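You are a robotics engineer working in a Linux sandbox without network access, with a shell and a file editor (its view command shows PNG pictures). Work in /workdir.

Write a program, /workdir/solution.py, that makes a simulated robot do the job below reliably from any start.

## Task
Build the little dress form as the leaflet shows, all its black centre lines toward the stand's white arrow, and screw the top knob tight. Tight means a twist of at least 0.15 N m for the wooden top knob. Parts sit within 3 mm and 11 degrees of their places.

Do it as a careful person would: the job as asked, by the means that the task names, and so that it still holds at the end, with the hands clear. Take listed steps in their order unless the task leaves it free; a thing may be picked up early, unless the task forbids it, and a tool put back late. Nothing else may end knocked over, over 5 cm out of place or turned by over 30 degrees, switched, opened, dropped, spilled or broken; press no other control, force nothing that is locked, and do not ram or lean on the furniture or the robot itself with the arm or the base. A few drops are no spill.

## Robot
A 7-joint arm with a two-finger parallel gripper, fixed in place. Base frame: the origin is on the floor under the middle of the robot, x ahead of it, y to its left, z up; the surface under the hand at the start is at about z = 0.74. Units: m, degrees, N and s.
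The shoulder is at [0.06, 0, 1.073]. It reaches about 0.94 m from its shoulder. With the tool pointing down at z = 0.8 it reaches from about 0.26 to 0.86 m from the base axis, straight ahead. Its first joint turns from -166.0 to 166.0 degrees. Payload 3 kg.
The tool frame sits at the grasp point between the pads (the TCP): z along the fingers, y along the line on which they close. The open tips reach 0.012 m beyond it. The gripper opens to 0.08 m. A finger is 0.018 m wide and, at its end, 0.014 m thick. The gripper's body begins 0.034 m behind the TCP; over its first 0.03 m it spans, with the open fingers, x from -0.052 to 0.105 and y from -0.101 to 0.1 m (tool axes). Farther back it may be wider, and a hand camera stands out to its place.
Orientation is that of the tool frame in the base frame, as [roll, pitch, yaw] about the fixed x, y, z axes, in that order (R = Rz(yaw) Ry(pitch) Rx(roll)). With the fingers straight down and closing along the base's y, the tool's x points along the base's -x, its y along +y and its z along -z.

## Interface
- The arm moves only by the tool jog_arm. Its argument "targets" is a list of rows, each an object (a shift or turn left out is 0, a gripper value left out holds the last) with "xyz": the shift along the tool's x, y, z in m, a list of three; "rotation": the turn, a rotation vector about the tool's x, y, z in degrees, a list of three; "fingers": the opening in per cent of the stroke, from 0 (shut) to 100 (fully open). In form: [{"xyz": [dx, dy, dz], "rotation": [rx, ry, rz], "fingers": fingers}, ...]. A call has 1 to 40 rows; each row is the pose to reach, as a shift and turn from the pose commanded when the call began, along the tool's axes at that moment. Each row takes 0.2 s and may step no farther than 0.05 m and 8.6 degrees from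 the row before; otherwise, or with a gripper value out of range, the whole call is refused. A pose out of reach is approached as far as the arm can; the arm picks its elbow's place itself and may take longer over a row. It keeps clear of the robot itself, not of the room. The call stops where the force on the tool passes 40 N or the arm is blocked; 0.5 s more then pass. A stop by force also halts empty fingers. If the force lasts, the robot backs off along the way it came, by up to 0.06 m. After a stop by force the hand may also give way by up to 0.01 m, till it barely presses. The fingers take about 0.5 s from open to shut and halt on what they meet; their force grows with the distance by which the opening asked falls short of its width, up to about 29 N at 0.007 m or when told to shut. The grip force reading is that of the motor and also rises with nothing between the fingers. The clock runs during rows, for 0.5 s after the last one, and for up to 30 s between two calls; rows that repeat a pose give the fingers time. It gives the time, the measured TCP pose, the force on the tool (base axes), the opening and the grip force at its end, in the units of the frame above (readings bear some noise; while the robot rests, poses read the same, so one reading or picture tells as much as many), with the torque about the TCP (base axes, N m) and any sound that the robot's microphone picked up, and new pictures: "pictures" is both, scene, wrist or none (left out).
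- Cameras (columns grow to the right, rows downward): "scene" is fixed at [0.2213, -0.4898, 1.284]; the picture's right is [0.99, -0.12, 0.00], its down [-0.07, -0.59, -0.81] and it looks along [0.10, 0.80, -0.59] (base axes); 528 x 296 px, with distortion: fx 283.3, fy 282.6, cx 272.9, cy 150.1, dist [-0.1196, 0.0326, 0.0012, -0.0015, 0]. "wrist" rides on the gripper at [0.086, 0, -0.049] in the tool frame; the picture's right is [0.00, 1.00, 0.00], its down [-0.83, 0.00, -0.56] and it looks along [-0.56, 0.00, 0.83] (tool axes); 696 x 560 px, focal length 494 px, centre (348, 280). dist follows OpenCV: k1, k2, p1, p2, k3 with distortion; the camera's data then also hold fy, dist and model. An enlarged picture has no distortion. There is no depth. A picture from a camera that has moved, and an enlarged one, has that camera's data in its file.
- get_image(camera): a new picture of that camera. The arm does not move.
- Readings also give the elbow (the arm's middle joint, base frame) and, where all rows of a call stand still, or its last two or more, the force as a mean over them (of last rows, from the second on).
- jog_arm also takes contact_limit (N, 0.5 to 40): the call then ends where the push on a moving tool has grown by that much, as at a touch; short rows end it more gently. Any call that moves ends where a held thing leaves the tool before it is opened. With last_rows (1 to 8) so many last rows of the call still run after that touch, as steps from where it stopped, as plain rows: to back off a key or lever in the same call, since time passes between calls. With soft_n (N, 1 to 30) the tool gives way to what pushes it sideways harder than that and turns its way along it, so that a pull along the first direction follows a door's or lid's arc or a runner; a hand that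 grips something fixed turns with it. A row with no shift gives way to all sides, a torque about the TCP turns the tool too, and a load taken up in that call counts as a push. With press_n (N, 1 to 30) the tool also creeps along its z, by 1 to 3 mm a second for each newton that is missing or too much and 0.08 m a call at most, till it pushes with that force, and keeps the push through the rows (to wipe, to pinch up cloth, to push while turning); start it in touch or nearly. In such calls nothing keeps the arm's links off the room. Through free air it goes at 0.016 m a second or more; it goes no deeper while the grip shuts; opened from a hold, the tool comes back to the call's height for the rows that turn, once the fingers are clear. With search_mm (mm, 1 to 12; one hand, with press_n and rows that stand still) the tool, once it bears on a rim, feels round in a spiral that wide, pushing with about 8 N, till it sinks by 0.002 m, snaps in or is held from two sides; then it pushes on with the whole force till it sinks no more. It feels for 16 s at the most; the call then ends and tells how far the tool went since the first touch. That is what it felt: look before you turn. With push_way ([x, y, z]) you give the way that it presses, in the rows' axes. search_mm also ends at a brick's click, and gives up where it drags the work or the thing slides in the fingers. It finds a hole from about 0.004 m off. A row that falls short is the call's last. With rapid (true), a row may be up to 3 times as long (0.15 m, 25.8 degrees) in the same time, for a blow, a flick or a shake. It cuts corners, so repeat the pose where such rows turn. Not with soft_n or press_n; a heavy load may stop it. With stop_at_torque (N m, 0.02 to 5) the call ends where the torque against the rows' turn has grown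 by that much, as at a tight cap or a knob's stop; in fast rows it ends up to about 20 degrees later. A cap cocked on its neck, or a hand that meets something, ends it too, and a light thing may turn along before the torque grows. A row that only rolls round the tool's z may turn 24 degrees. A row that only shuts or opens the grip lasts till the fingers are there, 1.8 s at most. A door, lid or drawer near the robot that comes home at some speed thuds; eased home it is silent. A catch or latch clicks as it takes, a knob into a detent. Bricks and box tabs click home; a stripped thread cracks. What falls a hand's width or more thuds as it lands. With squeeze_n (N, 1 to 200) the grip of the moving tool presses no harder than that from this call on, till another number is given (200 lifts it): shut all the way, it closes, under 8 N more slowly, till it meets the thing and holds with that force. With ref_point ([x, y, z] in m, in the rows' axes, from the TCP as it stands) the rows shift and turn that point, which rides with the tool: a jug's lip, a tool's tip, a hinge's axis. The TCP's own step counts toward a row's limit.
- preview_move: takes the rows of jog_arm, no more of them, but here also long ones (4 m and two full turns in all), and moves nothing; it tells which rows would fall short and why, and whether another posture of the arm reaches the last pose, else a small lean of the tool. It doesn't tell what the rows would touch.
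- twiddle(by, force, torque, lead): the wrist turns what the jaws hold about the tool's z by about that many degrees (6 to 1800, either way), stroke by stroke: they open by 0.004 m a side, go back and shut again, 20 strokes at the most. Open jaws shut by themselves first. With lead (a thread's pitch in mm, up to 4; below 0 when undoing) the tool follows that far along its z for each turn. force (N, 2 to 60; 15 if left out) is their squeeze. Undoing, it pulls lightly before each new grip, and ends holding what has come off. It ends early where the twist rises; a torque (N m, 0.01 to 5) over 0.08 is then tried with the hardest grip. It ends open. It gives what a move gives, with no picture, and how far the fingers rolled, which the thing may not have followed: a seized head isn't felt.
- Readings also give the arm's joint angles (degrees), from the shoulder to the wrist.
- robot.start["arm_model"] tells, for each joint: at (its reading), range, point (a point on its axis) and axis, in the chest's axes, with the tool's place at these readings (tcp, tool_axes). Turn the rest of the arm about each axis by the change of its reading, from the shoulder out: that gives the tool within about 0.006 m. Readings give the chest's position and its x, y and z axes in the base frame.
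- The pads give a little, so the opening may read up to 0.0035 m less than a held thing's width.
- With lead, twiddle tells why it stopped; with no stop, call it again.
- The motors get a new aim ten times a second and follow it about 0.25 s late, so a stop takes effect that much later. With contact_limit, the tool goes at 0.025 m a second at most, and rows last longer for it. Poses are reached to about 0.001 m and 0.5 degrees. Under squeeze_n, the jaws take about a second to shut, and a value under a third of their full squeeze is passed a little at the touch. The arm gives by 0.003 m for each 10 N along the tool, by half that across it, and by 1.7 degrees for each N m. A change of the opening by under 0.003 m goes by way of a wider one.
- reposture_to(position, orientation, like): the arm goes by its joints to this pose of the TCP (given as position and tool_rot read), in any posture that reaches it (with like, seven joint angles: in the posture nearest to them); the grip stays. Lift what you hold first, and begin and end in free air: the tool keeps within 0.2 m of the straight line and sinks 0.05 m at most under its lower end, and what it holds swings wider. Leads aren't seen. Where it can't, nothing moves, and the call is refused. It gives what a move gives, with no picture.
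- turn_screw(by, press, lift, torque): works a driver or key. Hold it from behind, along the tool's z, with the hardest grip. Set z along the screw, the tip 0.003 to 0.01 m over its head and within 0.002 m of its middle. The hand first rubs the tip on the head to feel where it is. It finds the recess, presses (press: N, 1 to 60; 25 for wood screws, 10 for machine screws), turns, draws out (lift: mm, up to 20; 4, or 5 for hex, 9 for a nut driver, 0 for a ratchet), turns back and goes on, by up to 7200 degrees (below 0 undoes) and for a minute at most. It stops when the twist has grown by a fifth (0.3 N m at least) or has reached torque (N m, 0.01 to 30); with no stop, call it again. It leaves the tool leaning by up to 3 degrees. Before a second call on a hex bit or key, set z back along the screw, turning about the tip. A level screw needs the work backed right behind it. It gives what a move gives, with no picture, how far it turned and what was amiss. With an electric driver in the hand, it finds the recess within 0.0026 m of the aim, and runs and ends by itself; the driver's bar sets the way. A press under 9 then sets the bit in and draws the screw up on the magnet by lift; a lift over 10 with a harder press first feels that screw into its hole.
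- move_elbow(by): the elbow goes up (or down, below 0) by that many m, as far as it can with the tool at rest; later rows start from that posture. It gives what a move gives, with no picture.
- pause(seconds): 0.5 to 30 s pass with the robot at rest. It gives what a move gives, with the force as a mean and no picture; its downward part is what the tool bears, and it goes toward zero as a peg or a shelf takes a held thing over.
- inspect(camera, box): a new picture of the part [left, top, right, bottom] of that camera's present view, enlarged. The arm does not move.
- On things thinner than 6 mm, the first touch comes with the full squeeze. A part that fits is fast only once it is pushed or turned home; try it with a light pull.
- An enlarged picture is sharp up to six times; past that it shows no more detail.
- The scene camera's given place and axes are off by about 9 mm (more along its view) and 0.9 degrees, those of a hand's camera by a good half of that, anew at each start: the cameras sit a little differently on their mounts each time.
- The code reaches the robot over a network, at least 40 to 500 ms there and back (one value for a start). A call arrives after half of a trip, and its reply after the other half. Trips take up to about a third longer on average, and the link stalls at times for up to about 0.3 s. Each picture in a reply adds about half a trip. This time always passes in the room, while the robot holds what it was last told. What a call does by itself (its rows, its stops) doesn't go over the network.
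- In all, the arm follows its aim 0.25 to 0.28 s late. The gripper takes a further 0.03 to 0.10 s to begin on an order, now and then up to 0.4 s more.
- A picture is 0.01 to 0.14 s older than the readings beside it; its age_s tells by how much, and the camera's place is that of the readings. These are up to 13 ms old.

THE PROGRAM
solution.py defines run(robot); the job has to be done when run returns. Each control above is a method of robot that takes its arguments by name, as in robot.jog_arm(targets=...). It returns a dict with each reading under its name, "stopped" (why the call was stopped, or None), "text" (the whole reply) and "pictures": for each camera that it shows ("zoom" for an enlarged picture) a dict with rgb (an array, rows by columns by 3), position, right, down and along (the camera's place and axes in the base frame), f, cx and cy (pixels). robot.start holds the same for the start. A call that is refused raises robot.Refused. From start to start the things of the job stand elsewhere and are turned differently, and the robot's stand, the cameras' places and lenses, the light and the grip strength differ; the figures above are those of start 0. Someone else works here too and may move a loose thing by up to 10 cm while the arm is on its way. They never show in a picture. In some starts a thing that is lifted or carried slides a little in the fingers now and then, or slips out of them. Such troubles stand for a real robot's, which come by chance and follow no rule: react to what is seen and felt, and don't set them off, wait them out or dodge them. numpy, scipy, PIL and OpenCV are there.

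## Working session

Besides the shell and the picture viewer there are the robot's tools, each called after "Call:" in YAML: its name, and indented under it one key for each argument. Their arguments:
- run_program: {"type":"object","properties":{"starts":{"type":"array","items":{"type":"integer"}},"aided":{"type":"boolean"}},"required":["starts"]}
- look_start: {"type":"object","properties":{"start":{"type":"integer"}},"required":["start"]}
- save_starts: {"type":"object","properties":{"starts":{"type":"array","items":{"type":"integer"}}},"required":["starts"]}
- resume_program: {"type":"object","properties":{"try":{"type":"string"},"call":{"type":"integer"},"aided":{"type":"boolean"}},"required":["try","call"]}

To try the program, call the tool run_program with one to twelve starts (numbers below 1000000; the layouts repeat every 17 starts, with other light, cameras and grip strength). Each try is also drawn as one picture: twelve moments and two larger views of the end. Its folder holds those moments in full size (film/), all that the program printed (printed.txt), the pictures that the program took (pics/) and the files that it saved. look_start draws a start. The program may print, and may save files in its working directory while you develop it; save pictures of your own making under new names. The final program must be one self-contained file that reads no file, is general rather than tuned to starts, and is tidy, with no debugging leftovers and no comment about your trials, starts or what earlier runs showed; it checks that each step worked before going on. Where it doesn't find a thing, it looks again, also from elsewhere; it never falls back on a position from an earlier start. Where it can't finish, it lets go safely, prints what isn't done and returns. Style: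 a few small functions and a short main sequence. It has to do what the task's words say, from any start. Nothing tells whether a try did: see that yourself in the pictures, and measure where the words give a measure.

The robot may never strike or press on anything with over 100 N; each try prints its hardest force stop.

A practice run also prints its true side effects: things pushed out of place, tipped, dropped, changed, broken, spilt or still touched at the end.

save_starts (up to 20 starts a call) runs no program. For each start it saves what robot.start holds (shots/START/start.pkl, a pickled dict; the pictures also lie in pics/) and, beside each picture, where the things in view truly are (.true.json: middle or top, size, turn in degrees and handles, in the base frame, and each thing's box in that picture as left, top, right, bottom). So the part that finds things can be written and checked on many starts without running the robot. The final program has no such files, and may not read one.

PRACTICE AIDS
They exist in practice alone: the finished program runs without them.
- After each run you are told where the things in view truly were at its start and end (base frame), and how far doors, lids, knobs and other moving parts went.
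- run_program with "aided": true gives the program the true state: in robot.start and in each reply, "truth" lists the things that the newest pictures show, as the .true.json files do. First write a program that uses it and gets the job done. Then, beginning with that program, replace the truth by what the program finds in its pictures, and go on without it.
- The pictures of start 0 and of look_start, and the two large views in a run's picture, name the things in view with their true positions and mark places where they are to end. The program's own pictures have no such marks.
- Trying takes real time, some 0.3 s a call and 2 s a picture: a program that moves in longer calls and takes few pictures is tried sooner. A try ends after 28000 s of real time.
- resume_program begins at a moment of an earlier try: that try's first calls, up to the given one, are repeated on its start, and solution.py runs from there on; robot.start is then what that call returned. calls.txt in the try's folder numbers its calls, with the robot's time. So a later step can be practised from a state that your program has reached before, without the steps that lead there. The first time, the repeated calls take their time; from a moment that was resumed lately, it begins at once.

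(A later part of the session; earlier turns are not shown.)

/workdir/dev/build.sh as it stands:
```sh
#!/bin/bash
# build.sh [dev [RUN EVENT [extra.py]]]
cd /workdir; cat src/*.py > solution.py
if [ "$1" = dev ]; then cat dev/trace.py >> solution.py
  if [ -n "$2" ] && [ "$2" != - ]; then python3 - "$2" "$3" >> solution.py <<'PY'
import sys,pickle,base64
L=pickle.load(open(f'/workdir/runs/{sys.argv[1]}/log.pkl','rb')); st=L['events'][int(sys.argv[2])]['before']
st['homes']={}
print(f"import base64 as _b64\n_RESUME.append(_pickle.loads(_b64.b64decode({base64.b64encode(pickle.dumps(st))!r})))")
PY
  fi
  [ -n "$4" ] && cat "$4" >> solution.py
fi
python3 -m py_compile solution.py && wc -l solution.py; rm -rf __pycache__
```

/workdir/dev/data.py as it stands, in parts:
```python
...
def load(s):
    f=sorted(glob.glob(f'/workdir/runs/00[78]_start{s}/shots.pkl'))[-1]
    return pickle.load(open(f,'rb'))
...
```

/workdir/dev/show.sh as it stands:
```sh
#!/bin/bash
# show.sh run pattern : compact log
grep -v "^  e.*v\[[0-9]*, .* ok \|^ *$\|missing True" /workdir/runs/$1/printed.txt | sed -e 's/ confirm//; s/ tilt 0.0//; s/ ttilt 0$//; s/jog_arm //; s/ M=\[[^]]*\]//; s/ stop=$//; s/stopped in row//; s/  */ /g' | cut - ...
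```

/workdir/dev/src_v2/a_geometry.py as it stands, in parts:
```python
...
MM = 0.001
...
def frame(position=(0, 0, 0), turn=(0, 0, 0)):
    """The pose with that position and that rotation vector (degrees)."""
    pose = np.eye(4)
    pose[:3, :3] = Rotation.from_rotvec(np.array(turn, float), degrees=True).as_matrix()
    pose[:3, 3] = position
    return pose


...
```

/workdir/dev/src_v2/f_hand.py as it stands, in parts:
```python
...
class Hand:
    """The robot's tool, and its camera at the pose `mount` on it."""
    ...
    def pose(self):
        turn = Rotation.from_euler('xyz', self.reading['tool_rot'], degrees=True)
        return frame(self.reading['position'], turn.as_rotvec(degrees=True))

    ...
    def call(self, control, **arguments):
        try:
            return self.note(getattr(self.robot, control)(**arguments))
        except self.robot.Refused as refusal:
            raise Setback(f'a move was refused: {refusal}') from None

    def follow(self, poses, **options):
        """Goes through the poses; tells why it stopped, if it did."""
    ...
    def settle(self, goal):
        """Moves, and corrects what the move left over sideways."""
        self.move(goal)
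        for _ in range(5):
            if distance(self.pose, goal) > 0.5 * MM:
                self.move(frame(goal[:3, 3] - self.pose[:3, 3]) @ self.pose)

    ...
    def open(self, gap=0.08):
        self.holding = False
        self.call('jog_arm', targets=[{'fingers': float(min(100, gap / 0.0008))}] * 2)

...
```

View /workdir/runs/036_start102/film.png

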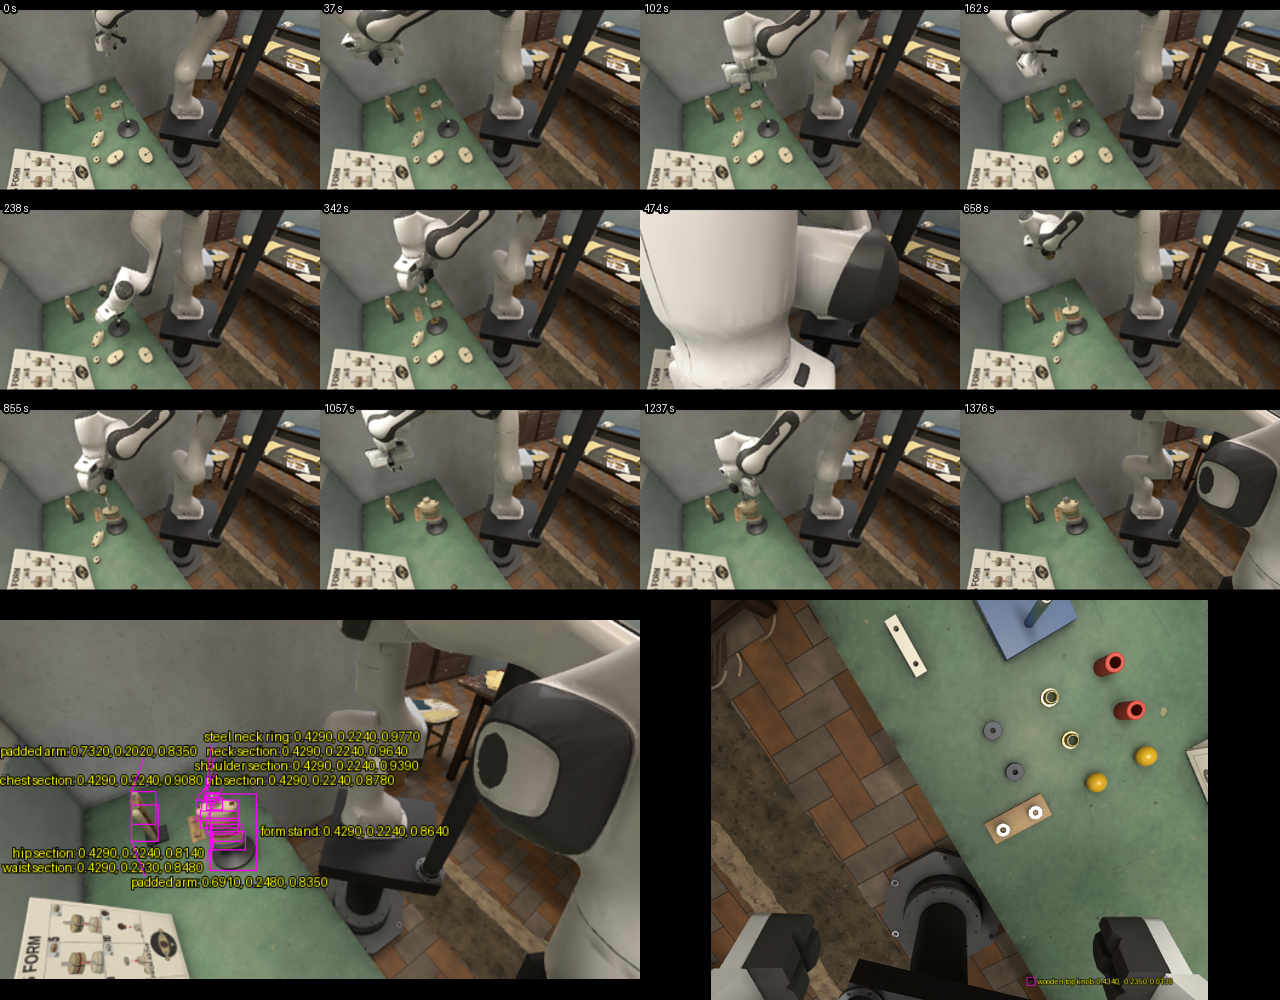

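```bash
cd /workdir && W=230 dev/show.sh 036_start102 | sed -n '1,175p' | grep -v "mount\|survey"
```

```text
SHIFT stand (352.0,226.0,740.0) yaw -69.7 -> (411.4,234.1,740.0) yaw -69.7 tilt 0.0 lift 0.012 lean 0
 e3 #35 stand v[9] ok 0.59 (352.3,225.4,740.0) yaw -69.5 step [0.6 0.1 0. ] [0. 0. 0.2] | err [ 0.3 -0.6] dz 0.0 dyaw 0.5
 #38 t=109 {'contact_limit': 4} p=[352.5, 225.6, 961.7] F=[0.4, 0.2, -0.5] gap=0.0258 j7=105.7 
 #40 t=111 {} p=[352.5, 225.6, 960.2] F=[0.0, 0.1, -0.5] gap=0.0103 j7=105.7 
 #42 t=115 {'contact_limit': 4} p=[412.0, 234.4, 961.0] F=[0.1, 0.1, -14.4] gap=0.0103 j7=103.0 stop= 1: the force on the tool passed its limit at 40 N (the readings are from after the stop)
SHIFTED (411.2,233.3,740.0) yaw -69.7
FIT brass ring lean -35 heading -45 need 0.012 slide 92
 e17 #78 brass ring v[19] ok 0.62 (578.8,187.9,748.0) yaw -50.5 step [-0.2 0.7 0. ] [ 0. 0. -0.] | err [0.8 0.9] dz 0.0 dyaw -89.5
 #81 t=204 {'contact_limit': 4} p=[578.1, 182.5, 761.5] F=[-0.1, -0.1, 0.7] gap=0.0609 j7=40.5 
 #83 t=206 {} p=[578.2, 183.1, 760.0] F=[-0.7, -0.5, 0.1] gap=0.0429 j7=41.3 
 e18 #89 brass ring v[20] ok 0.58 (409.8,233.2,1005.2) yaw -159.5 tilt 0.1 step [-0. 0. -1.3] [-0. -0. 0.] | err [-0.2 0.2] dz -0.8 dyaw -89.5
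 e19 #89 stand v[20] ok 0.79 (411.2,233.2,740.0) yaw -69.3 step [ 0. -0. 0.] [0. 0. 0.3] | err [ 0.2 -0.8] dz 0.0 dyaw 0.7
 #91 t=225 {'contact_limit': 3} p=[407.2, 236.0, 968.9] F=[-1.9, -1.5, -0.9] gap=0.0429 j7=-69.5 stop= 2: contact
 #92 t=238 {'press_n': 4, 'search_mm': 4} p=[407.4, 235.7, 898.2] F=[0.5, 0.3, -0.5] gap=0.0429 j7=-53.1 
 #93 t=239 {'contact_limit': 3} p=[407.4, 235.6, 896.1] F=[0.5, 0.3, -1.1] gap=0.0429 j7=-52.6 
 e20 #98 stand v[21] ok 0.72 (411.3,233.1,740.0) yaw -69.3 step [ 0.2 -0. 0. ] [0. 0. 0.4] | err [ 0.3 -0.9] dz 0.0 dyaw 0.7
 e21 #98 brass ring v[21] ok 0.71 (411.3,233.2,787.2) yaw -159.3 step [-0. -0.2 -2.8] [ 0. 0. -0.] | err [-0.7 -0.8] dz -2.8 dyaw -89.3
SHIFT stand (411.3,233.1,740.0) yaw -69.3 -> (429.2,224.2,740.0) yaw -69.3 tilt 0.0 lift 0.012 lean 0
 e22 #104 stand v[22] ok 0.64 (411.8,233.3,740.0) yaw -69.9 step [-0. 0.6 0. ] [ 0. 0. -0.6] | err [ 0.8 -0.7] dz 0.0 dyaw 0.1
 #107 t=276 {'contact_limit': 4} p=[412.7, 232.7, 962.2] F=[0.7, 0.5, -1.1] gap=0.0259 j7=102.3 
 #110 t=279 {} p=[411.5, 233.6, 960.3] F=[-1.4, -1.1, -0.1] gap=0.0097 j7=102.6 
 #112 t=281 {'contact_limit': 4} p=[429.5, 224.1, 960.5] F=[0.2, 0.9, -15.2] gap=0.0098 j7=99.9 stop= 1: the force on the tool passed its limit at 40 N (the readings are from after the stop)
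SHIFTED (429.2,223.8,740.0) yaw -69.3
FIT hip lean -22 heading 90 need 0.012 slide 69
 e35 #145 hip v[32] ok 0.63 (340.7,419.5,740.0) yaw 143.3 step [-0.1 0.4 0. ] [ 0. 0. -0.5] | err [-0.3 -0.5] dz 0.0 dyaw -0.7
 #148 t=361 {'contact_limit': 4} p=[332.3, 407.1, 774.0] F=[-0.3, -0.8, 0.5] gap=0.0714 j7=-159.6 
 #155 t=368 {} p=[332.5, 408.8, 771.9] F=[0.0, -0.4, 1.3] gap=0.0529 j7=-159.4 
 e36 #161 hip v[33] ok 0.54 (429.7,224.2,1006.4) yaw -69.5 tilt 0.3 step [-0. -0. -0.2] [-0. -0. -0.] | err [0.7 0.2] dz 0.4 dyaw -0.5
 e37 #161 stand v[33] ok 0.80 (429.3,223.8,740.0) yaw -67.8 step [0. 0.1 0. ] [0. 0. 1.5] | err [ 0.3 -0.2] dz 0.0 dyaw 1.2
 #168 t=390 {'contact_limit': 3} p=[442.2, 228.6, 983.2] F=[0.9, 0.0, -0.6] gap=0.0529 j7=7.2 stop= 2: contact
 #169 t=400 {'press_n': 4, 'search_mm': 4} p=[441.8, 228.6, 925.8] F=[-0.1, 0.3, -1.1] gap=0.0529 j7=7.9 
 #170 t=401 {'contact_limit': 3} p=[442.2, 228.7, 925.6] F=[-0.1, 0.7, -0.1] gap=0.0529 j7=7.9 stop= 1: contact
 #171 t=414 {'press_n': 4, 'search_mm': 4} p=[441.5, 228.4, 895.5] F=[1.3, 0.8, -1.2] gap=0.0524 j7=7.8 stop= 3: it sank and bears again, or is held from two sides
 e38 #176 stand v[34] ok 0.75 (429.5,223.9,740.0) yaw -70.1 step [0. 0.3 0. ] [ 0. 0. -0.8] | err [ 0.5 -0.1] dz 0.0 dyaw -1.1
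 e39 #176 hip v[34] ok 0.78 (429.6,224.0,794.5) yaw -69.8 step [-0.1 0.1 -1.5] [0. 0. 0.3] | err [ 0.6 -0. ] dz -1.5 dyaw 0.2
SHIFT waist (495.6,74.0,740.0) yaw -38.6 -> (495.6,74.0,740.0) yaw 6.4 tilt 0.0 lift 0.012 lean 22
 e40 #180 waist v[35] ok 0.62 (495.5,74.1,740.0) yaw -38.7 step [-0.2 0.1 0. ] [ 0. 0. -0.1] | err [-0.5 0.1] dz 0.0 dyaw 0.3
 #188 t=440 {'contact_limit': 4} p=[495.4, 75.0, 770.2] F=[-0.3, -0.4, 0.1] gap=0.0656 j7=-131.0 
 #190 t=443 {} p=[495.5, 74.2, 768.5] F=[0.5, 0.2, 0.0] gap=0.049 j7=-131.5 
 #192 t=447 {'contact_limit': 4} p=[495.5, 73.4, 768.7] F=[0.2, 0.3, 0.0] gap=0.049 j7=-147.4 stop= 1: contact
SHIFTED (495.2,73.2,740.0) yaw 5.5
FIT waist lean -22 heading -90 need 0.012 slide 37
 e52 #227 waist v[45] ok 0.71 (496.1,73.4,740.0) yaw 5.9 step [1. 0. 0.] [0. 0. 0.4] | err [1.1 0.4] dz 0.0 dyaw -0.1
 #230 t=533 {'contact_limit': 4} p=[497.6, 59.6, 769.8] F=[-0.8, -0.2, 0.6] gap=0.0661 j7=37.9 
 #232 t=535 {} p=[497.3, 60.0, 768.6] F=[-1.2, 0.4, 0.3] gap=0.0485 j7=38.1 
 e53 #239 waist v[46] ok 0.42 (427.4,223.4,1005.8) yaw -70.1 tilt 0.4 step [-0. -0. -1.3] [-0. -0. -0.] | err [-0.6 -0.6] dz -1.2 dyaw -0.1
 e54 #239 stand v[46] ok 0.74 (429.2,223.4,740.0) yaw -69.2 step [0.6 0.1 0. ] [0. 0. 0.7] | err [ 0.2 -0.6] dz 0.0 dyaw -0.2
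 #242 t=560 {'contact_limit': 3} p=[415.9, 218.6, 898.8] F=[-0.2, 0.8, -0.9] gap=0.0485 j7=-137.9 
 e55 #247 stand v[47] ok 0.72 (429.1,223.3,740.0) yaw -69.2 step [0.7 0. 0. ] [0. 0. 0.7] | err [ 0.1 -0.7] dz 0.0 dyaw -0.2
 e56 #247 waist v[47] ok 0.73 (429.2,223.3,831.9) yaw -69.4 step [ 0.1 0.1 -0.1] [ 0. 0. -0.2] | err [ 0.2 -0.7] dz -0.1 dyaw 0.6
FIT rib lean -22 heading 90 need 0.012 slide 9
 e57 #255 rib v[48] ok 0.77 (197.7,374.5,740.0) yaw -132.2 step [-1.1 -0.3 0. ] [ 0. 0. -0.2] | err [0.7 0.5] dz 0.0 dyaw -0.2
 #258 t=590 {'contact_limit': 4} p=[207.8, 364.8, 766.6] F=[0.3, 0.7, -0.5] gap=0.0713 j7=35.2 
 #263 t=595 {} p=[207.9, 365.2, 764.6] F=[0.8, -0.3, -0.1] gap=0.0534 j7=35.9 
 e58 #267 rib v[49] ok 0.58 (427.8,224.0,1007.1) yaw -69.1 tilt 0.6 step [-0. -0. 0.2] [ 0. -0. -0.] | err [-0.2 0. ] dz 0.1 dyaw -0.1
 e59 #267 stand v[49] ok 0.73 (429.2,224.2,740.0) yaw -70.9 step [-0.8 0.4 0. ] [ 0. 0. -1.7] | err [0.2 0.2] dz 0.0 dyaw -1.9
 #270 t=608 {'contact_limit': 3} p=[442.1, 228.5, 994.1] F=[0.1, -0.3, -1.9] gap=0.0534 j7=7.0 stop= 2: contact
 #271 t=621 {'press_n': 4, 'search_mm': 4} p=[442.2, 228.7, 914.1] F=[-0.8, 0.7, -0.1] gap=0.0534 j7=5.3 
 #272 t=622 {'contact_limit': 3} p=[442.4, 228.9, 897.0] F=[-0.3, 0.1, -0.9] gap=0.0534 j7=4.9 
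 e60 #277 stand v[50] ok 0.72 (428.7,224.0,740.0) yaw -70.2 step [-0.8 -0.2 0. ] [ 0. 0. -1.] | err [-0.3 0. ] dz 0.0 dyaw -1.2
 e61 #277 rib v[50] ok 0.80 (428.7,224.0,863.2) yaw -70.4 step [ 0. -0. -0.8] [ 0. 0. -0.3] | err [-0.3 0. ] dz -0.8 dyaw 0.6
FIT chest lean -28 heading -90 need 0.012 slide 0
 e62 #283 chest v[51] ok 0.76 (673.2,-53.2,740.0) yaw -153.8 step [0.3 0.1 0. ] [0. 0. 0.2] | err [-0.8 -0.2] dz 0.0 dyaw 0.2
 #289 t=648 {'contact_limit': 4} p=[668.7, -44.8, 771.5] F=[0.6, -0.3, -0.2] gap=0.074 j7=-77.4 
 #296 t=655 {} p=[669.7, -44.5, 769.1] F=[0.9, -0.3, -1.1] gap=0.0562 j7=-77.3 
 e63 #300 chest v[52] ok 0.49 (429.5,223.8,1006.6) yaw -70.0 tilt 0.6 step [0. 0. 0.] [-0. 0. 0.] | err [ 0.5 -0.2] dz 0.6 dyaw -0.0
 e64 #300 stand v[52] NO 0.00 (428.7,224.0,740.0) yaw -70.2 step [-0. -0. 0.] [ 0. 0. -0.] | err [-0.3 0. ] dz 0.0 dyaw -1.2
 #305 t=674 {'contact_limit': 3} p=[669.7, -44.8, 769.6] F=[0.4, 0.1, -0.8] gap=0.056 j7=-77.5 
chest: the stand is no longer where it was
FIT chest lean -35 heading -90 need 0.012 slide 0
 e73 #341 chest v[62] ok 0.73 (673.7,-53.0,740.0) yaw -153.4 step [-0.2 0.4 0. ] [0. 0. 0.2] | err [-0.3 0. ] dz 0.0 dyaw 0.6
 #345 t=759 {'contact_limit': 4} p=[670.9, -48.2, 770.2] F=[0.3, 0.5, 0.0] gap=0.0738 j7=-67.1 
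 #348 t=763 {} p=[670.8, -48.6, 768.7] F=[-0.4, -0.3, 0.0] gap=0.0566 j7=-66.4 
 e74 #353 chest v[63] NO 0.33 (428.5,223.6,1007.6) yaw -70.0 tilt 0.5 step [ 0. -0. 0.7] [ 0. -0. -0.] | err [ 0.5 -0.4] dz 1.6 dyaw -0.0
 e75 #353 stand v[63] NO 0.00 (429.0,223.8,740.0) yaw -69.8 step [0. 0. 0.] [ 0. 0. -0.] | err [-0. -0.2] dz 0.0 dyaw -0.8
 #358 t=786 {'contact_limit': 3} p=[673.2, -47.9, 769.1] F=[-0.2, 1.2, -0.2] gap=0.0566 j7=-67.1 stop= 2: contact
chest: the stand is no longer where it was
FIT chest lean -22 heading -90 need 0.012 slide 0
 e84 #396 chest v[73] ok 0.72 (675.1,-52.0,740.0) yaw -154.2 step [-0. 0.1 0. ] [-0. -0. 0.3] | err [ 0.1 -0. ] dz 0.0 dyaw -0.2
 #399 t=876 {'contact_limit': 4} p=[668.9, -38.7, 770.2] F=[0.5, 0.3, -0.1] gap=0.0734 j7=-82.1 
 #401 t=878 {} p=[669.2, -39.9, 768.8] F=[0.1, -0.8, -0.1] gap=0.0558 j7=-83.6 
 e85 #405 chest v[74] ok 0.72 (429.9,222.5,1006.1) yaw -70.2 tilt 0.5 step [ 0. -0. -0.5] [-0. -0. 0.] | err [-0.1 0.5] dz 0.1 dyaw -0.2 ttilt 1
 e86 #405 stand v[74] ok 0.75 (428.9,224.0,740.0) yaw -70.2 step [-0.2 -0. 0. ] [ 0. 0. -0.3] | err [-0.1 -0. ] dz 0.0 dyaw -1.2
 #407 t=893 {'contact_limit': 3} p=[416.5, 219.5, 921.0] F=[-1.0, -0.4, 0.5] gap=0.0558 j7=-143.8 
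 e87 #412 stand v[75] ok 0.76 (429.2,224.0,740.0) yaw -69.8 step [-0.2 0.2 0. ] [0. 0. 0.1] | err [0.2 0. ] dz 0.0 dyaw -0.8
 e88 #412 chest v[75] ok 0.82 (429.1,224.0,891.4) yaw -70.2 step [-0. -0.1 -0.6] [ 0. 0. -0.3] | err [0.1 0. ] dz -0.6 dyaw -0.2
FIT shoulder lean -22 heading 90 need 0.008 slide 20
 e89 #417 shoulder v[76] ok 0.66 (495.1,336.3,740.0) yaw 1.3 step [-0.2 0.1 0. ] [ 0. 0. -0.2] | err [0.1 0.3] dz 0.0 dyaw -0.7
 #420 t=916 {'contact_limit': 4} p=[495.4, 336.6, 760.4] F=[0.6, 1.0, -0.1] gap=0.0689 j7=-26.8 
 #423 t=919 {} p=[495.0, 336.6, 758.4] F=[-0.5, 0.1, 0.0] gap=0.0504 j7=-27.5 
 e90 #427 shoulder v[77] ok 0.66 (428.8,223.8,1007.3) yaw -69.8 tilt 0.6 step [-0. 0. -0.2] [ 0. -0. -0.] | err [-0.2 -0.2] dz 0.3 dyaw -0.8
 e91 #427 stand v[77] ok 0.77 (429.0,224.0,740.0) yaw -69.3 step [-0. -0.1 0. ] [0. 0. 0.6] | err [0. 0.] dz 0.0 dyaw -0.3
 #429 t=932 {'contact_limit': 3} p=[429.8, 224.8, 969.6] F=[0.6, -0.1, -0.2] gap=0.0504 j7=7.4 stop= 2: contact
 #430 t=936 {'press_n': 4, 'search_mm': 4} p=[429.7, 224.5, 952.1] F=[-0.2, -0.7, 0.5] gap=0.0504 j7=7.4 stop= 3: it sank and bears again, or is held from two sides
 e92 #435 stand v[78] ok 0.66 (429.1,224.4,740.0) yaw -69.6 step [-0.4 0.1 0. ] [0. 0. 0.2] | err [0.1 0.4] dz 0.0 dyaw -0.6
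 e93 #435 shoulder v[78] ok 0.65 (429.2,224.5,923.4) yaw -69.5 step [-0.1 0.1 -0.6] [0. 0. 0.1] | err [0.2 0.5] dz -0.6 dyaw -0.5
FIT neck lean 0 heading -180 need 0.012 slide 0
 e94 #440 neck v[79] ok 0.76 (436.6,451.0,740.0) yaw -125.5 step [-0. -0.1 0. ] [0. 0. 0.8] | err [-0.4 0. ] dz 0.0 dyaw 0.5
 #443 t=957 {'contact_limit': 4} p=[437.3, 451.4, 759.4] F=[2.0, 0.2, 0.0] gap=0.0473 j7=-3.3 
 #450 t=964 {} p=[436.2, 451.5, 757.3] F=[-0.2, -0.9, -0.1] gap=0.032 j7=-3.7 
 e95 #454 neck v[80] ok 0.43 (429.8,224.8,1007.4) yaw -69.9 tilt 0.1 step [-0. 0. 1.] [ 0. -0. -0.] | err [ 0.8 -0.2] dz 0.4 dyaw 0.1 ttilt 1
 e96 #454 stand v[80] ok 0.61 (429.0,224.0,740.0) yaw -69.6 step [ 0.3 -0.2 0. ] [0. 0. 0.] | err [0. 0.] dz 0.0 dyaw -0.6
 #456 t=975 {'contact_limit': 3} p=[429.0, 224.5, 986.5] F=[-0.6, -0.2, -0.1] gap=0.032 j7=-76.7 stop= 2: contact
 #457 t=995 {'press_n': 4, 'search_mm': 4} p=[429.0, 223.4, 970.5] F=[-0.4, -0.7, 5.7] gap=0.032 j7=-77.4 
 e97 #462 stand v[81] ok 0.63 (429.0,223.9,740.0) yaw -69.1 step [ 0.4 -0.3 0. ] [0. 0. 0.5] | err [-0. -0.1] dz 0.0 dyaw -0.1
 e98 #462 neck v[81] ok 0.69 (428.8,223.9,953.1) yaw -70.1 step [-0. -0.1 -0.9] [ 0. 0. -1.] | err [-0.2 -0.1] dz -0.9 dyaw -1.1
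FIT steel ring lean -8 heading 0 need 0.012 slide 4
 e99 #467 steel ring v[82] ok 0.49 (622.6,133.4,748.0) yaw -50.5 step [-0.2 0.6 0. ] [0. 0. 0.] | err [-0.4 0.4] dz 0.0 dyaw -89.5
 #470 t=1018 {'contact_limit': 4} p=[622.8, 133.7, 760.2] F=[0.3, 0.0, 0.3] gap=0.0461 j7=45.6 
 #472 t=1020 {} p=[622.6, 133.8, 757.6] F=[0.8, -0.1, 0.6] gap=0.029 j7=44.6 
 e100 #477 steel ring v[83] ok 0.38 (428.6,223.9,1012.4) yaw 171.1 tilt 0.5 step [ 0. -0. 5.7] [-0. -0. 0.] | err [ 0.6 -0.1] dz 5.4 dyaw -89.9 ttilt 1
 e101 #477 stand v[83] ok 0.62 (429.0,223.5,740.0) yaw -68.9 step [ 0.4 -0.1 0. ] [0. 0. 0.2] | err [-0. -0.5] dz 0.0 dyaw 0.1
 #483 t=1040 {'contact_limit': 3} p=[429.4, 223.7, 987.1] F=[-0.3, -0.2, 1.4] gap=0.029 j7=-128.0 stop= 1: contact
 #484 t=1048 {'press_n': 4, 'search_mm': 4} p=[429.3, 224.7, 987.0] F=[0.2, -1.8, 1.1] gap=0.029 j7=-127.9 stop= 3: it sank and bears again, or is held from two sides
 #490 t=1063 {'contact_limit': 3} p=[622.2, 132.5, 757.7] F=[0.0, 0.1, -0.2] gap=0.029 j7=45.4 stop= 2: contact
steel ring: it does not go onto the post
FIT steel ring lean 8 heading -180 need 0.012 slide 4
 e109 #525 steel ring v[93] ok 0.51 (623.5,131.3,748.0) yaw -50.5 step [1.6 0.4 0. ] [0. 0. 0.] | err [ 0.5 -0.7] dz 0.0 dyaw -89.5
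 #528 t=1145 {'contact_limit': 4} p=[622.9, 130.7, 760.8] F=[-0.3, 0.6, 0.0] gap=0.0459 j7=-131.8 
 #531 t=1148 {} p=[623.9, 131.3, 757.9] F=[-0.1, -0.8, 0.0] gap=0.0289 j7=-132.0 
 e110 #535 steel ring v[94] ok 0.45 (430.3,225.0,1006.7) yaw -39.7 tilt 0.7 step [-0. -0. -0.4] [0. 0. 0.] | err [ 1.3 -1. ] dz -0.3 dyaw -89.7 ttilt 1
 e111 #535 stand v[94] ok 0.60 (429.3,223.7,740.0) yaw -69.5 step [0.4 0.1 0. ] [ 0. 0. -0.1] | err [ 0.3 -0.3] dz 0.0 dyaw -0.5
 #537 t=1159 {'contact_limit': 3} p=[429.2, 223.7, 998.2] F=[0.2, -0.1, -0.3] gap=0.0289 j7=-117.9 stop= 1: contact
 #538 t=1162 {'press_n': 4, 'search_mm': 4} p=[429.9, 223.7, 986.8] F=[0.0, 0.1, 1.4] gap=0.0289 j7=-118.3 stop= 3: it sank and bears again, or is held from two sides
 e112 #543 stand v[95] ok 0.66 (429.1,224.1,740.0) yaw -69.4 step [-0.1 -0. 0. ] [ 0. 0. -0.] | err [0.1 0.1] dz 0.0 dyaw -0.4
 e113 #543 steel ring v[95] ok 0.44 (429.0,224.1,973.5) yaw -39.4 step [-0. -0. -0.5] [ 0. 0. -0.] | err [ 0. -0.9] dz -0.5 dyaw -90.4
FIT knob lean 0 heading 30 need 0.012 slide 0
 e114 #550 knob v[96] ok 0.74 (205.3,529.0,740.0) yaw -55.3 step [-0.3 0.2 0. ] [0. 0. 0.] | err [0.3 0. ] dz 0.0 dyaw -51.3
 #553 t=1188 {'contact_limit': 4} p=[205.0, 529.4, 762.5] F=[-0.2, 0.3, 0.4] gap=0.0429 j7=106.8 
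 #555 t=1190 {} p=[204.9, 529.1, 761.4] F=[-0.2, 0.7, 0.3] gap=0.0254 j7=104.4 
 e115 #561 knob v[97] ok 0.70 (428.9,224.9,1007.2) yaw 110.7 tilt 0.3 step [0. 0. 0.5] [ 0. -0. -0.] | err [-0.1 -0.1] dz 0.2 dyaw -51.3
 e116 #561 stand v[97] ok 0.64 (429.3,223.9,740.0) yaw -69.3 step [0.2 0.2 0. ] [0. 0. 0.1] | err [ 0.3 -0.1] dz 0.0 dyaw -0.3
 #565 t=1208 {'contact_limit': 3} p=[429.3, 223.7, 1006.6] F=[0.8, 1.1, -0.5] gap=0.0254 j7=-109.4 stop= 1: contact
 #566 t=1212 {'press_n': 4, 'search_mm': 4} p=[428.2, 221.9, 1007.0] F=[1.5, 3.4, -0.3] gap=0.0254 j7=-109.4 stop= 3: it sank and bears again, or is held from two sides
 #567 t=1237 twiddle {'by': 1800, 'lead': 1.0, 'torque': 0.25} p=[424.5, 222.1, 1008.6] F=[1.3, 0.1, 0.7] gap=0.0 j7=-46.6 thud, thud, thud stop=the grip shut on nothing
 #568 t=1239 twiddle {'by': 1800, 'lead': 1.0, 'torque': 0.25} p=[424.5, 222.1, 1008.6] F=[0.6, -0.5, 0.7] gap=0.0 j7=-46.6 stop=the jaws are shut, and hold nothing
 #569 t=1241 twiddle {'by': 1800, 'lead': 1.0, 'torque': 0.25} p=[424.5, 222.1, 1008.6] F=[0.6, -0.5, 0.0] gap=0.0 j7=-46.6 stop=the jaws are shut, and hold nothing
 #570 t=1243 twiddle {'by': 1800, 'lead': 1.0, 'torque': 0.25} p=[424.5, 222.1, 1008.6] F=[0.2, -0.8, -0.5] gap=0.0 j7=-46.6 stop=the jaws are shut, and hold nothing
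 #571 t=1246 twiddle {'by': 1800, 'lead': 1.0, 'torque': 0.25} p=[424.5, 222.1, 1008.6] F=[-0.2, -0.2, 0.0] gap=0.0 j7=-46.6 stop=the jaws are shut, and hold nothing
 #572 t=1248 twiddle {'by': 1800, 'lead': 1.0, 'torque': 0.25} p=[424.5, 222.1, 1008.6] F=[-0.4, -0.4, 0.5] gap=0.0 j7=-46.6 stop=the jaws are shut, and hold nothing
knob: it does not come tight
 e121 #602 knob v[104, 105, 106] NO 0.10 (429.2,223.9,990.4) yaw -69.5 step [-0. -0. 10.4] [ 0. 0. -0.] | err [ -4.8 458.9] dz 1000.4 dyaw 32.5 ttilt 66
 missing False
 e123 #615 knob v[108, 109, 110] NO 0.10 (429.2,223.9,991.0) yaw -69.5 step [-0. 0. 11.] [ 0. 0. -0.] | err [ -4.8 458.9] dz 1001.0 dyaw 32.5 ttilt 66
 missing False
 e125 #627 knob v[112, 113, 114] NO 0.10 (429.1,223.9,991.1) yaw -69.5 step [-0.1 -0. 11.1] [ 0. 0. -0.] | err [ -4.9 458.9] dz 1001.1 dyaw 32.5 ttilt 66
 missing False
knob: it, or the stand, is not to be seen
Not done: knob, first arm, second arm.
```

```bash
cd /workdir && grep -n -A22 "^def thread" dev/src_v2/i_job.py; for r in runs/027_* runs/036_start115 runs/023_*; do echo $r; W=200 dev/show.sh $(basename $r) | awk '/FIT knob/{f=1} /FIT first arm/{f=0} f' | grep "^ #" | grep -v "{'contact_limit': 4}\| {} " | cut -c1-210 | head -4; done; python3 - <<'E'
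import pickle
L=pickle.load(open('runs/036_start102/log.pkl','rb'))
for i in (39,40,41,42,566): print(i+1,L['calls'][i][1] if i!=40 else '',L['calls'][i][2]['text'][:700])
E
```

```text
128:def thread(bench, name, fitting, held):
129-    """Lowers a part over the stud, by feel, as far as the hand can follow it."""
130-    hand = bench.hand
131-    hand.travel(fitting.way_in[-1])
132-    hand.move(at_height(fitting.way_in[0], STUD_Z + 0.018 + fitting.grip[2, 3]))
133-    goal = aim(bench, name, held, fitting.seat)
134-    hand.settle(raised(goal, STUD_Z + 5 * MM - TABLE_Z - PARTS[name].seat * MM))
135-    lowest = max(LOWEST_OVER_POST, goal[2, 3] + 3.5 * MM * (name in RINGS))
136-    if hand.lower(lowest) > 2 * MM:
137-        hand.follow([hand.pose] * 3, press_n=4, search_mm=4, push_way=hand.down)
138-    if (hand.pose[2, 3] - goal[2, 3]) / MM > max(8, SQUARE_POST_TOP - PARTS[name].seat):
139-        raise Setback('it does not go onto the post')
140-
141-
142-def screw_tight(hand):
143-    hand.holding = False
144-    for _ in range(6):
145-        stopped = hand.call('twiddle', by=1800, lead=1.0, torque=0.25)
146-        if stopped and 'torque asked for' in stopped:
147-            return
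148-        if hand.gap < 4 * MM:
149-            break
150-    raise Setback('it does not come tight')
runs/027_start101
 #279 t=500 {'contact_limit': 3} p=[455.8, 277.1, 1009.8] F=[-0.6, -1.0, 1.9] gap=0.026 j7=-123.9 stop= 1: contact
 #280 t=506 {'press_n': 4, 'search_mm': 4} p=[456.2, 275.9, 1006.9] F=[2.1, 1.1, -0.5] gap=0.0254 j7=-124.0 stop= 3: it sank and bears again, or is held from two sides
 #281 t=568 twiddle {'by': 1800, 'lead': 1.0, 'torque': 0.25} p=[456.3, 275.9, 1004.1] F=[-0.7, 0.8, 0.1] gap=0.0411 j7=93.9
 #282 t=628 twiddle {'by': 1800, 'lead': 1.0, 'torque': 0.25} p=[456.2, 276.1, 1001.7] F=[0.4, 0.3, 0.3] gap=0.041 j7=94.8
runs/027_start85
 #445 t=899 {'contact_limit': 3} p=[429.2, 225.4, 1007.6] F=[-0.7, 0.4, 0.2] gap=0.0254 j7=-113.1 stop= 1: contact
 #446 t=903 {'press_n': 4, 'search_mm': 4} p=[427.8, 224.5, 1005.2] F=[3.4, 3.0, -1.9] gap=0.0254 j7=-113.3 stop= 3: it sank and bears again, or is held from two sides
 #447 t=967 twiddle {'by': 1800, 'lead': 1.0, 'torque': 0.25} p=[429.7, 225.3, 1001.5] F=[-0.5, 0.3, 0.4] gap=0.0395 j7=118.7
 #448 t=1028 twiddle {'by': 1800, 'lead': 1.0, 'torque': 0.25} p=[429.5, 224.9, 998.7] F=[0.2, 0.1, -0.4] gap=0.0408 j7=118.6
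runs/027_start88
 #293 t=613 {'contact_limit': 3} p=[479.1, 410.2, 1005.1] F=[-0.2, -0.2, -0.3] gap=0.0255 j7=-115.9 stop= 1: contact
 #294 t=630 {'press_n': 4, 'search_mm': 4} p=[479.0, 412.4, 1004.6] F=[0.4, -5.7, 6.2] gap=0.0254 j7=-111.5
 #295 t=693 twiddle {'by': 1800, 'lead': 1.0, 'torque': 0.25} p=[479.2, 410.5, 1002.0] F=[-0.6, -1.0, -0.7] gap=0.0409 j7=100.2
 #296 t=753 twiddle {'by': 1800, 'lead': 1.0, 'torque': 0.25} p=[479.5, 410.0, 999.0] F=[-0.2, -0.9, 0.0] gap=0.0405 j7=101.8
runs/027_start89
 #251 t=532 {'contact_limit': 3} p=[153.0, 465.7, 1006.5] F=[-0.1, 0.6, 0.1] gap=0.0257 j7=-105.8 stop= 1: contact
 #252 t=541 {'press_n': 4, 'search_mm': 4} p=[153.4, 463.7, 1007.8] F=[-0.1, 4.5, 0.4] gap=0.0257 j7=-105.1 stop= 3: it sank and bears again, or is held from two sides
 #253 t=605 twiddle {'by': 1800, 'lead': 1.0, 'torque': 0.25} p=[153.8, 465.4, 1005.1] F=[0.2, 0.0, -0.2] gap=0.0408 j7=100.2
 #254 t=668 twiddle {'by': 1800, 'lead': 1.0, 'torque': 0.25} p=[153.6, 465.6, 1001.8] F=[0.0, -0.7, -0.4] gap=0.0408 j7=101.1
runs/027_start91
 #264 t=582 {'contact_limit': 3} p=[554.2, 480.0, 1008.7] F=[-0.5, -0.7, 1.1] gap=0.0253 j7=-106.1 stop= 1: contact
 #265 t=599 {'press_n': 4, 'search_mm': 4} p=[554.1, 480.0, 1008.8] F=[0.1, -1.3, 4.0] gap=0.0252 j7=-105.6
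 #266 t=664 twiddle {'by': 1800, 'lead': 1.0, 'torque': 0.25} p=[554.6, 479.8, 1005.2] F=[0.1, -0.8, -0.6] gap=0.0397 j7=110.8
 #267 t=727 twiddle {'by': 1800, 'lead': 1.0, 'torque': 0.25} p=[554.6, 479.7, 1002.0] F=[0.0, -0.2, -0.1] gap=0.0411 j7=104.0
runs/027_start92
 #330 t=635 {'contact_limit': 3} p=[479.9, 144.8, 1012.5] F=[0.1, 0.4, 1.1] gap=0.0251 j7=-129.8 stop= 1: contact
 #331 t=640 {'press_n': 4, 'search_mm': 4} p=[480.2, 145.7, 1010.4] F=[-1.0, -1.2, 0.1] gap=0.0251 j7=-129.7 stop= 3: it sank and bears again, or is held from two sides
 #332 t=707 twiddle {'by': 1800, 'lead': 1.0, 'torque': 0.25} p=[480.4, 144.8, 1007.0] F=[0.8, 0.5, -0.6] gap=0.0409 j7=118.5
 #333 t=771 twiddle {'by': 1800, 'lead': 1.0, 'torque': 0.25} p=[480.5, 145.0, 1004.3] F=[0.3, -1.0, -0.4] gap=0.0409 j7=118.8
runs/027_start94
 #335 t=680 {'contact_limit': 3} p=[537.5, 347.2, 1008.3] F=[0.5, -3.5, 0.3] gap=0.0257 j7=-110.4 stop= 1: contact
 #336 t=686 {'press_n': 4, 'search_mm': 4} p=[537.0, 346.6, 1007.0] F=[4.3, 1.4, 0.2] gap=0.0257 j7=-110.0 stop= 3: it sank and bears again, or is held from two sides
 #337 t=750 twiddle {'by': 1800, 'lead': 1.0, 'torque': 0.25} p=[536.8, 347.2, 1004.4] F=[0.0, -0.3, -0.5] gap=0.0413 j7=100.8
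 #338 t=812 twiddle {'by': 1800, 'lead': 1.0, 'torque': 0.25} p=[536.8, 346.9, 1002.0] F=[0.1, 0.8, 0.3] gap=0.0413 j7=101.5
runs/027_start96
 #353 t=688 {'contact_limit': 3} p=[471.8, 338.2, 1006.9] F=[-0.2, 0.8, 1.2] gap=0.0262 j7=-119.9 stop= 1: contact
 #354 t=695 {'press_n': 4, 'search_mm': 4} p=[471.7, 338.5, 1006.9] F=[2.1, -3.8, -1.2] gap=0.0262 j7=-119.5 stop= 3: it sank and bears again, or is held from two sides
 #355 t=758 twiddle {'by': 1800, 'lead': 1.0, 'torque': 0.25} p=[472.0, 338.2, 1004.0] F=[0.4, -0.7, 1.5] gap=0.0412 j7=91.2
 #356 t=818 twiddle {'by': 1800, 'lead': 1.0, 'torque': 0.25} p=[472.1, 338.5, 1000.7] F=[-0.6, -0.8, -0.4] gap=0.0406 j7=92.3
runs/027_start97
 #305 t=651 {'contact_limit': 3} p=[328.9, 518.1, 1010.2] F=[0.1, 0.7, 0.6] gap=0.0251 j7=-119.9 stop= 1: contact
 #306 t=668 {'press_n': 4, 'search_mm': 4} p=[326.7, 509.2, 1008.6] F=[1.8, 0.8, 4.2] gap=0.0251 j7=-119.6
 #313 t=685 {'contact_limit': 3} p=[396.7, 236.8, 763.0] F=[-0.1, 0.1, 0.5] gap=0.025 j7=92.8 stop= 2: contact
 #360 t=785 {'contact_limit': 3} p=[329.2, 518.5, 1008.5] F=[-0.3, 0.3, 0.8] gap=0.0258 j7=-118.8 stop= 1: contact
runs/027_start98
 #338 t=627 {'contact_limit': 3} p=[500.8, 533.8, 1005.6] F=[0.4, 0.5, 1.2] gap=0.0251 j7=-129.3 stop= 1: contact
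 #339 t=644 {'press_n': 4, 'search_mm': 4} p=[500.8, 533.9, 1005.5] F=[3.6, -2.9, 3.3] gap=0.0251 j7=-126.8
 #340 t=708 twiddle {'by': 1800, 'lead': 1.0, 'torque': 0.25} p=[500.9, 534.3, 1002.3] F=[-0.4, 0.1, -0.6] gap=0.0409 j7=116.9
 #341 t=770 twiddle {'by': 1800, 'lead': 1.0, 'torque': 0.25} p=[500.5, 534.6, 999.0] F=[0.6, 0.0, 0.4] gap=0.0408 j7=101.0
runs/036_start115
 #682 t=1607 {'contact_limit': 3} p=[499.3, 533.4, 1006.0] F=[0.1, -0.4, -0.2] gap=0.0259 j7=-125.0 stop= 1: contact
 #683 t=1616 {'press_n': 4, 'search_mm': 4} p=[499.5, 533.9, 1006.1] F=[-1.5, -3.8, 0.5] gap=0.026 j7=-125.2 stop= 3: it sank and bears again, or is held from two sides
 #684 t=1679 twiddle {'by': 1800, 'lead': 1.0, 'torque': 0.25} p=[499.7, 533.8, 1003.0] F=[0.0, -0.1, -0.2] gap=0.0407 j7=112.8 
 #685 t=1739 twiddle {'by': 1800, 'lead': 1.0, 'torque': 0.25} p=[500.0, 533.1, 1001.5] F=[0.1, 0.4, -0.4] gap=0.0408 j7=105.5 
runs/023_start54
runs/023_start57
runs/023_start58
runs/023_start60
runs/023_start63
runs/023_start64
runs/023_start65
runs/023_start66
40 {'targets': [{'fingers': 0}]} t: 111.3
position: [0.3525, 0.2256, 0.9602]
tool_rot: [179.9, -0.4, 110.1]
contact_force: [0.0, 0.1, -0.5]
mean force: [-0.2, -0.18, 0.33]
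moment: [0.01, 0.01, 0.02]
finger_gap: 0.0103
grasp_force: 44.1
joint angles: [34.4, -21.2, 3.4, 159.3, 2.4, 41.8, 105.7]
elbow: [0.0274, -0.015, 1.3932]
joints allow a turn about the tool's z of: [40.0, -360.0]
chest position: [0.0, -0.0, 1.0731]
chest axes: [[1.0, 0.0, 0.0], [0.0, 1.0, 0.0], [0.0, 0.0, 1.0]]
41  t: 113.4
position: [0.4113, 0.2348, 0.9718]
tool_rot: [-179.7, 0.0, 110.2]
contact_force: [-0.5, 0.3, -14.2]
moment: [0.0, -0.01, 0.01]
finger_gap: 0.0103
grasp_force: 43.9
joint angles: [31.7, -12.9, 2.1, 149.1, 0.8, 44.1, 103.0]
elbow: [0.0686, 0.0088, 1.3982]
joints allow a turn about the tool's z of: [20.0, -350.0]
chest position: [0.0002, 0.0001, 1.0731]
chest axes: [[1.0, 0.0, -0.0002], [0.0, 1.0, -0.0001], [0.0002, 0.0001, 1.0]]
42 {'targets': [{'xyz': [-2.7755575615628914e-17, 7.12091081073174e-05, 0.013599813574564967], 'rotation': [-7.48078912769208e-17, -1.3033547563897105e-17, 8.362063019102748e-15]}], 'contact_limit': 4} t: 114.8
position: [0.412, 0.2344, 0.961]
tool_rot: [-179.7, 0.1, 110.2]
contact_force: [0.1, 0.1, -14.4]
moment: [0.03, -0.01, 0.0]
finger_gap: 0.0103
grasp_force: 43.9
joint angles: [31.6, -11.5, 2.1, 149.6, 0.7, 42.3, 103.0]
elbow: [0.0757, 0.0105, 1.4005]
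joints allow a turn about the tool's z of: [20.0, -320.0]
chest position: [0.0002, 0.0001, 1.0731]
chest axes: [[1.0, 0.0, -0.0002], [0.0, 1.0, -0.0001], [0.0002, 0.0001, 1.0]]
stops so far: 1, the hardest at 40 N
stopped in row 1: the force on the tool passed its limit at 40 N (the readings are from after the stop); the commanded pose is now the measured one
43 {'targets': [{'fingers': 34.125}, {'fingers': 34.125}]} t: 116.9
position: [0.4119, 0.2345, 0.9599]
tool_rot: [-179.7, 0.0, 110.2]
contact_force: [-0.1, 0.2, -0.6]
mean force: [-0.11, -0.21, -1.23]
moment: [0.0, 0.02, 0.01]
finger_gap: 0.0271
grasp_force: 0.0
joint angles: [31.5, -11.3, 2.2, 149.6, 0.7, 42.1, 102.9]
elbow: [0.0756, 0.0128, 1.3984]
joints allow a turn about the tool's z of: [20.0, -320.0]
chest position: [0.0, -0.0, 1.0731]
chest axes: [[1.0, 0.0, 0.0], [0.0, 1.0, 0.0], [0.0, 0.0, 1.0]]
stops so far: 1, the hardest at 40 N
567 {'by': 1800, 'lead': 1.0, 'torque': 0.25} t: 1236.8
position: [0.4245, 0.2221, 1.0086]
tool_rot: [179.8, 0.8, -109.6]
contact_force: [1.3, 0.1, 0.7]
mean force: [0.09, -0.11, -0.11]
moment: [-0.01, -0.01, 0.02]
finger_gap: 0.0
grasp_force: 25.9
joint angles: [8.2, -17.6, 22.8, 146.3, 9.7, 50.0, -46.6]
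elbow: [0.0305, 0.0309, 1.3959]
chest position: [0.0, -0.0, 1.0731]
chest axes: [[1.0, 0.0, 0.0], [0.0, 1.0, 0.0], [0.0, 0.0, 1.0]]
heard: thud, thud, thud
stops so far: 2, the hardest at 40 N
fingers rolled: 250.0
strokes: 2
stopped: the grip shut on nothing
```

```bash
cd /workdir && sed -n 560,568p runs/036_start102/calls.txt | cut -c1-150; cat > dev/x_knob.py <<'E'

def _run0(robot):
    hand = Hand(robot); start = hand.pose
    def rep(tag):
        r = hand.reading; print(tag, np.round((hand.pose[:3,3]-start[:3,3])*1e3,1), r['contact_force'], r['moment'], r['joint angles'][6], r['stopped'], r.get('heard',''))
    def creep(step, n, force):
        p = hand.pose
        hand.follow([frame(np.array(step)*k*MM) @ p for k in range(1, n+1)], contact_limit=force)
    def pull():
        p = hand.pose; creep([0,0,.15], 20, 3); rep('pull'); 
        creep([0,0,-.25], 20, 2); rep('down')
    for d in ([1,0,0],[-1,0,0],[0,1,0],[0,-1,0]):
        creep(np.array(d)*.25, 20, 2); rep(f'side {d}')
        hand.settle(start)
    pull()
    for k in range(4):
        p = hand.pose
        hand.follow([p @ frame(turn=[0,0,a]) for a in np.arange(1,6)*10], press_n=3); rep('turn')
        pull()
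    hand.open(0.035); rep('open')
    hand.call('jog_arm', targets=[{}]*3, pictures='wrist')
    print([ (t['name'], t['centre'], t['tilt']) for t in hand.reading['truth'] if 'knob' in t['name']])
E
dev/build.sh dev - - dev/x_knob.py
```

```text
560 1202.2 s jog_arm
561 1203.5 s jog_arm
562 1204.8 s jog_arm
563 1205.6 s jog_arm
564 1206.5 s jog_arm
565 1207.8 s jog_arm
566 1211.9 s jog_arm
567 1236.8 s twiddle
568 1239.0 s twiddle
1550 solution.py
```

Call:
resume_program:
  try: "036_start102"
  call: 565
  aided: true

```text
start 102: the program ran to its end; ended at 1242 s after 24 calls; force stops 2, the hardest at 40 N; side effects: none; picture: runs/037_start102/film.png
truly, at the start (base frame, m): form stand middle [0.352, 0.226, 0.864], turned 20.0 degrees; brass seat ring middle [0.578, 0.187, 0.751], turned 129.0 degrees; hip section middle [0.341, 0.42, 0.758], turned -126.0 degrees; waist section middle [0.496, 0.074, 0.756], turned 51.0 degrees; rib section middle [0.197, 0.374, 0.754], turned -42.0 degrees; chest section middle [0.674, -0.053, 0.756], turned -64.0 degrees; shoulder section middle [0.495, 0.336, 0.755], turned 92.0 degrees; neck section middle [0.437, 0.451, 0.75], turned -36.0 degrees; steel neck ring middle [0.623, 0.133, 0.751], turned 129.0 degrees; padded arm middle [0.732, 0.202, 0.835], turned -48.0 degrees; padded arm middle [0.691, 0.248, 0.835], turned 132.0 degrees; wooden top knob middle [0.205, 0.529, 0.755], turned 86.0 degrees; ring rest middle [0.599, 0.162, 0.744], turned -51.0 degrees
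truly, at the end (base frame, m): form stand middle [0.429, 0.224, 0.864], turned 21.0 degrees; hip section middle [0.429, 0.224, 0.814], turned 20.0 degrees; waist section middle [0.429, 0.224, 0.848], turned 21.0 degrees; rib section middle [0.429, 0.224, 0.878], turned 20.0 degrees; chest section middle [0.429, 0.224, 0.908], turned 20.0 degrees; shoulder section middle [0.429, 0.224, 0.939], turned 21.0 degrees; neck section middle [0.429, 0.224, 0.964], turned 21.0 degrees; steel neck ring middle [0.429, 0.225, 0.977], turned 140.0 degrees; padded arm middle [0.732, 0.202, 0.835], turned -48.0 degrees; padded arm middle [0.691, 0.248, 0.835], turned 132.0 degrees; wooden top knob middle [0.429, 0.224, 1.0], turned 49.0 degrees; ring rest middle [0.599, 0.162, 0.744], turned -51.0 degrees; arm rest middle [0.711, 0.225, 0.82], turned -48.0 degrees
```

```bash
cd /workdir && grep -v "^    #\|^ *$" runs/037_start102/printed.txt | cut -c1-220
```

```text
side [1, 0, 0] [0.1 0.  0. ] [0.0, -0.2, 0.4] [0.04, 0.0, -0.01] -109.4 stopped in row 3: the force on the tool changed by as much as was asked; the commanded pose now lies on the row's line, as far along as the tool got
side [-1, 0, 0] [0. 0. 0.] [-0.5, -0.1, -0.5] [-0.02, -0.04, 0.03] -109.4 stopped in row 3: the force on the tool changed by as much as was asked; the commanded pose now lies on the row's line, as far along as the tool g
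side [0, 1, 0] [0.1 0.  0. ] [-0.2, -0.9, 1.3] [0.0, 0.02, -0.01] -109.4 stopped in row 6: the force on the tool changed by as much as was asked; the commanded pose now lies on the row's line, as far along as the tool go
side [0, -1, 0] [0. 0. 0.] [-0.1, 0.1, -0.9] [0.01, 0.01, 0.01] -109.4 stopped in row 4: the force on the tool changed by as much as was asked; the commanded pose now lies on the row's line, as far along as the tool got 
pull [0. 0. 0.] [-0.2, 0.0, 0.3] [-0.01, -0.03, 0.0] -109.4 stopped in row 6: the force on the tool changed by as much as was asked; the commanded pose now lies on the row's line, as far along as the tool got 
down [0. 0. 0.] [0.3, 0.6, -0.5] [0.0, 0.02, 0.04] -109.4 stopped in row 4: the force on the tool changed by as much as was asked; the commanded pose now lies on the row's line, as far along as the tool got 
turn [-0.3 -0.2 -0.1] [1.4, 1.1, 0.7] [0.0, 0.26, -0.02] -60.5 None 
pull [-0.3 -0.2 -0.1] [-0.6, 0.6, 0.0] [-0.04, 0.03, -0.02] -60.5 stopped in row 2: the force on the tool changed by as much as was asked; the commanded pose now lies on the row's line, as far along as the tool got 
down [-0.3 -0.2 -0.1] [-1.0, -0.1, 0.1] [0.03, 0.0, 0.03] -60.5 stopped in row 2: the force on the tool changed by as much as was asked; the commanded pose now lies on the row's line, as far along as the tool got 
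turn [-0.4  0.  -0.2] [-4.0, -1.9, 3.5] [0.08, -0.03, 0.0] -12.0 None 
pull [-0.5  0.  -0.2] [-2.2, 0.2, -0.4] [0.0, -0.01, 0.01] -11.9 stopped in row 9: the force on the tool changed by as much as was asked; the commanded pose now lies on the row's line, as far along as the tool got 
down [-0.5  0.  -0.2] [-0.4, 0.7, 0.3] [-0.01, -0.02, -0.02] -11.9 stopped in row 2: the force on the tool changed by as much as was asked; the commanded pose now lies on the row's line, as far along as the tool got 
turn [-0.2  0.2 -0.4] [-4.3, 1.1, 3.9] [0.0, -0.02, 0.03] 36.2 None 
pull [-0.3  0.3 -0.4] [-0.3, 0.7, 0.0] [0.07, -0.01, 0.01] 36.2 stopped in row 11: the force on the tool changed by as much as was asked; the commanded pose now lies on the row's line, as far along as the tool got 
down [-0.3  0.3 -0.4] [-1.0, 0.5, -0.6] [0.06, -0.02, -0.01] 36.2 stopped in row 2: the force on the tool changed by as much as was asked; the commanded pose now lies on the row's line, as far along as the tool got 
turn [-0.3  0.3 -0.8] [-2.2, 2.6, 2.3] [-0.05, 0.16, 0.0] 84.4 None 
pull [-0.3  0.3 -0.8] [-0.1, 0.4, -0.1] [0.0, 0.02, 0.0] 84.4 stopped in row 4: the force on the tool changed by as much as was asked; the commanded pose now lies on the row's line, as far along as the tool got 
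down [-0.3  0.3 -0.8] [0.0, 0.0, -0.8] [0.01, 0.02, 0.01] 84.3 stopped in row 3: the force on the tool changed by as much as was asked; the commanded pose now lies on the row's line, as far along as the tool got 
open [ 0.9 -0.5 -0.7] [0.4, 0.1, -0.4] [0.02, 0.02, 0.04] 84.2 None 
[('wooden top knob', [0.429, 0.224, 1.0], 0)]
```

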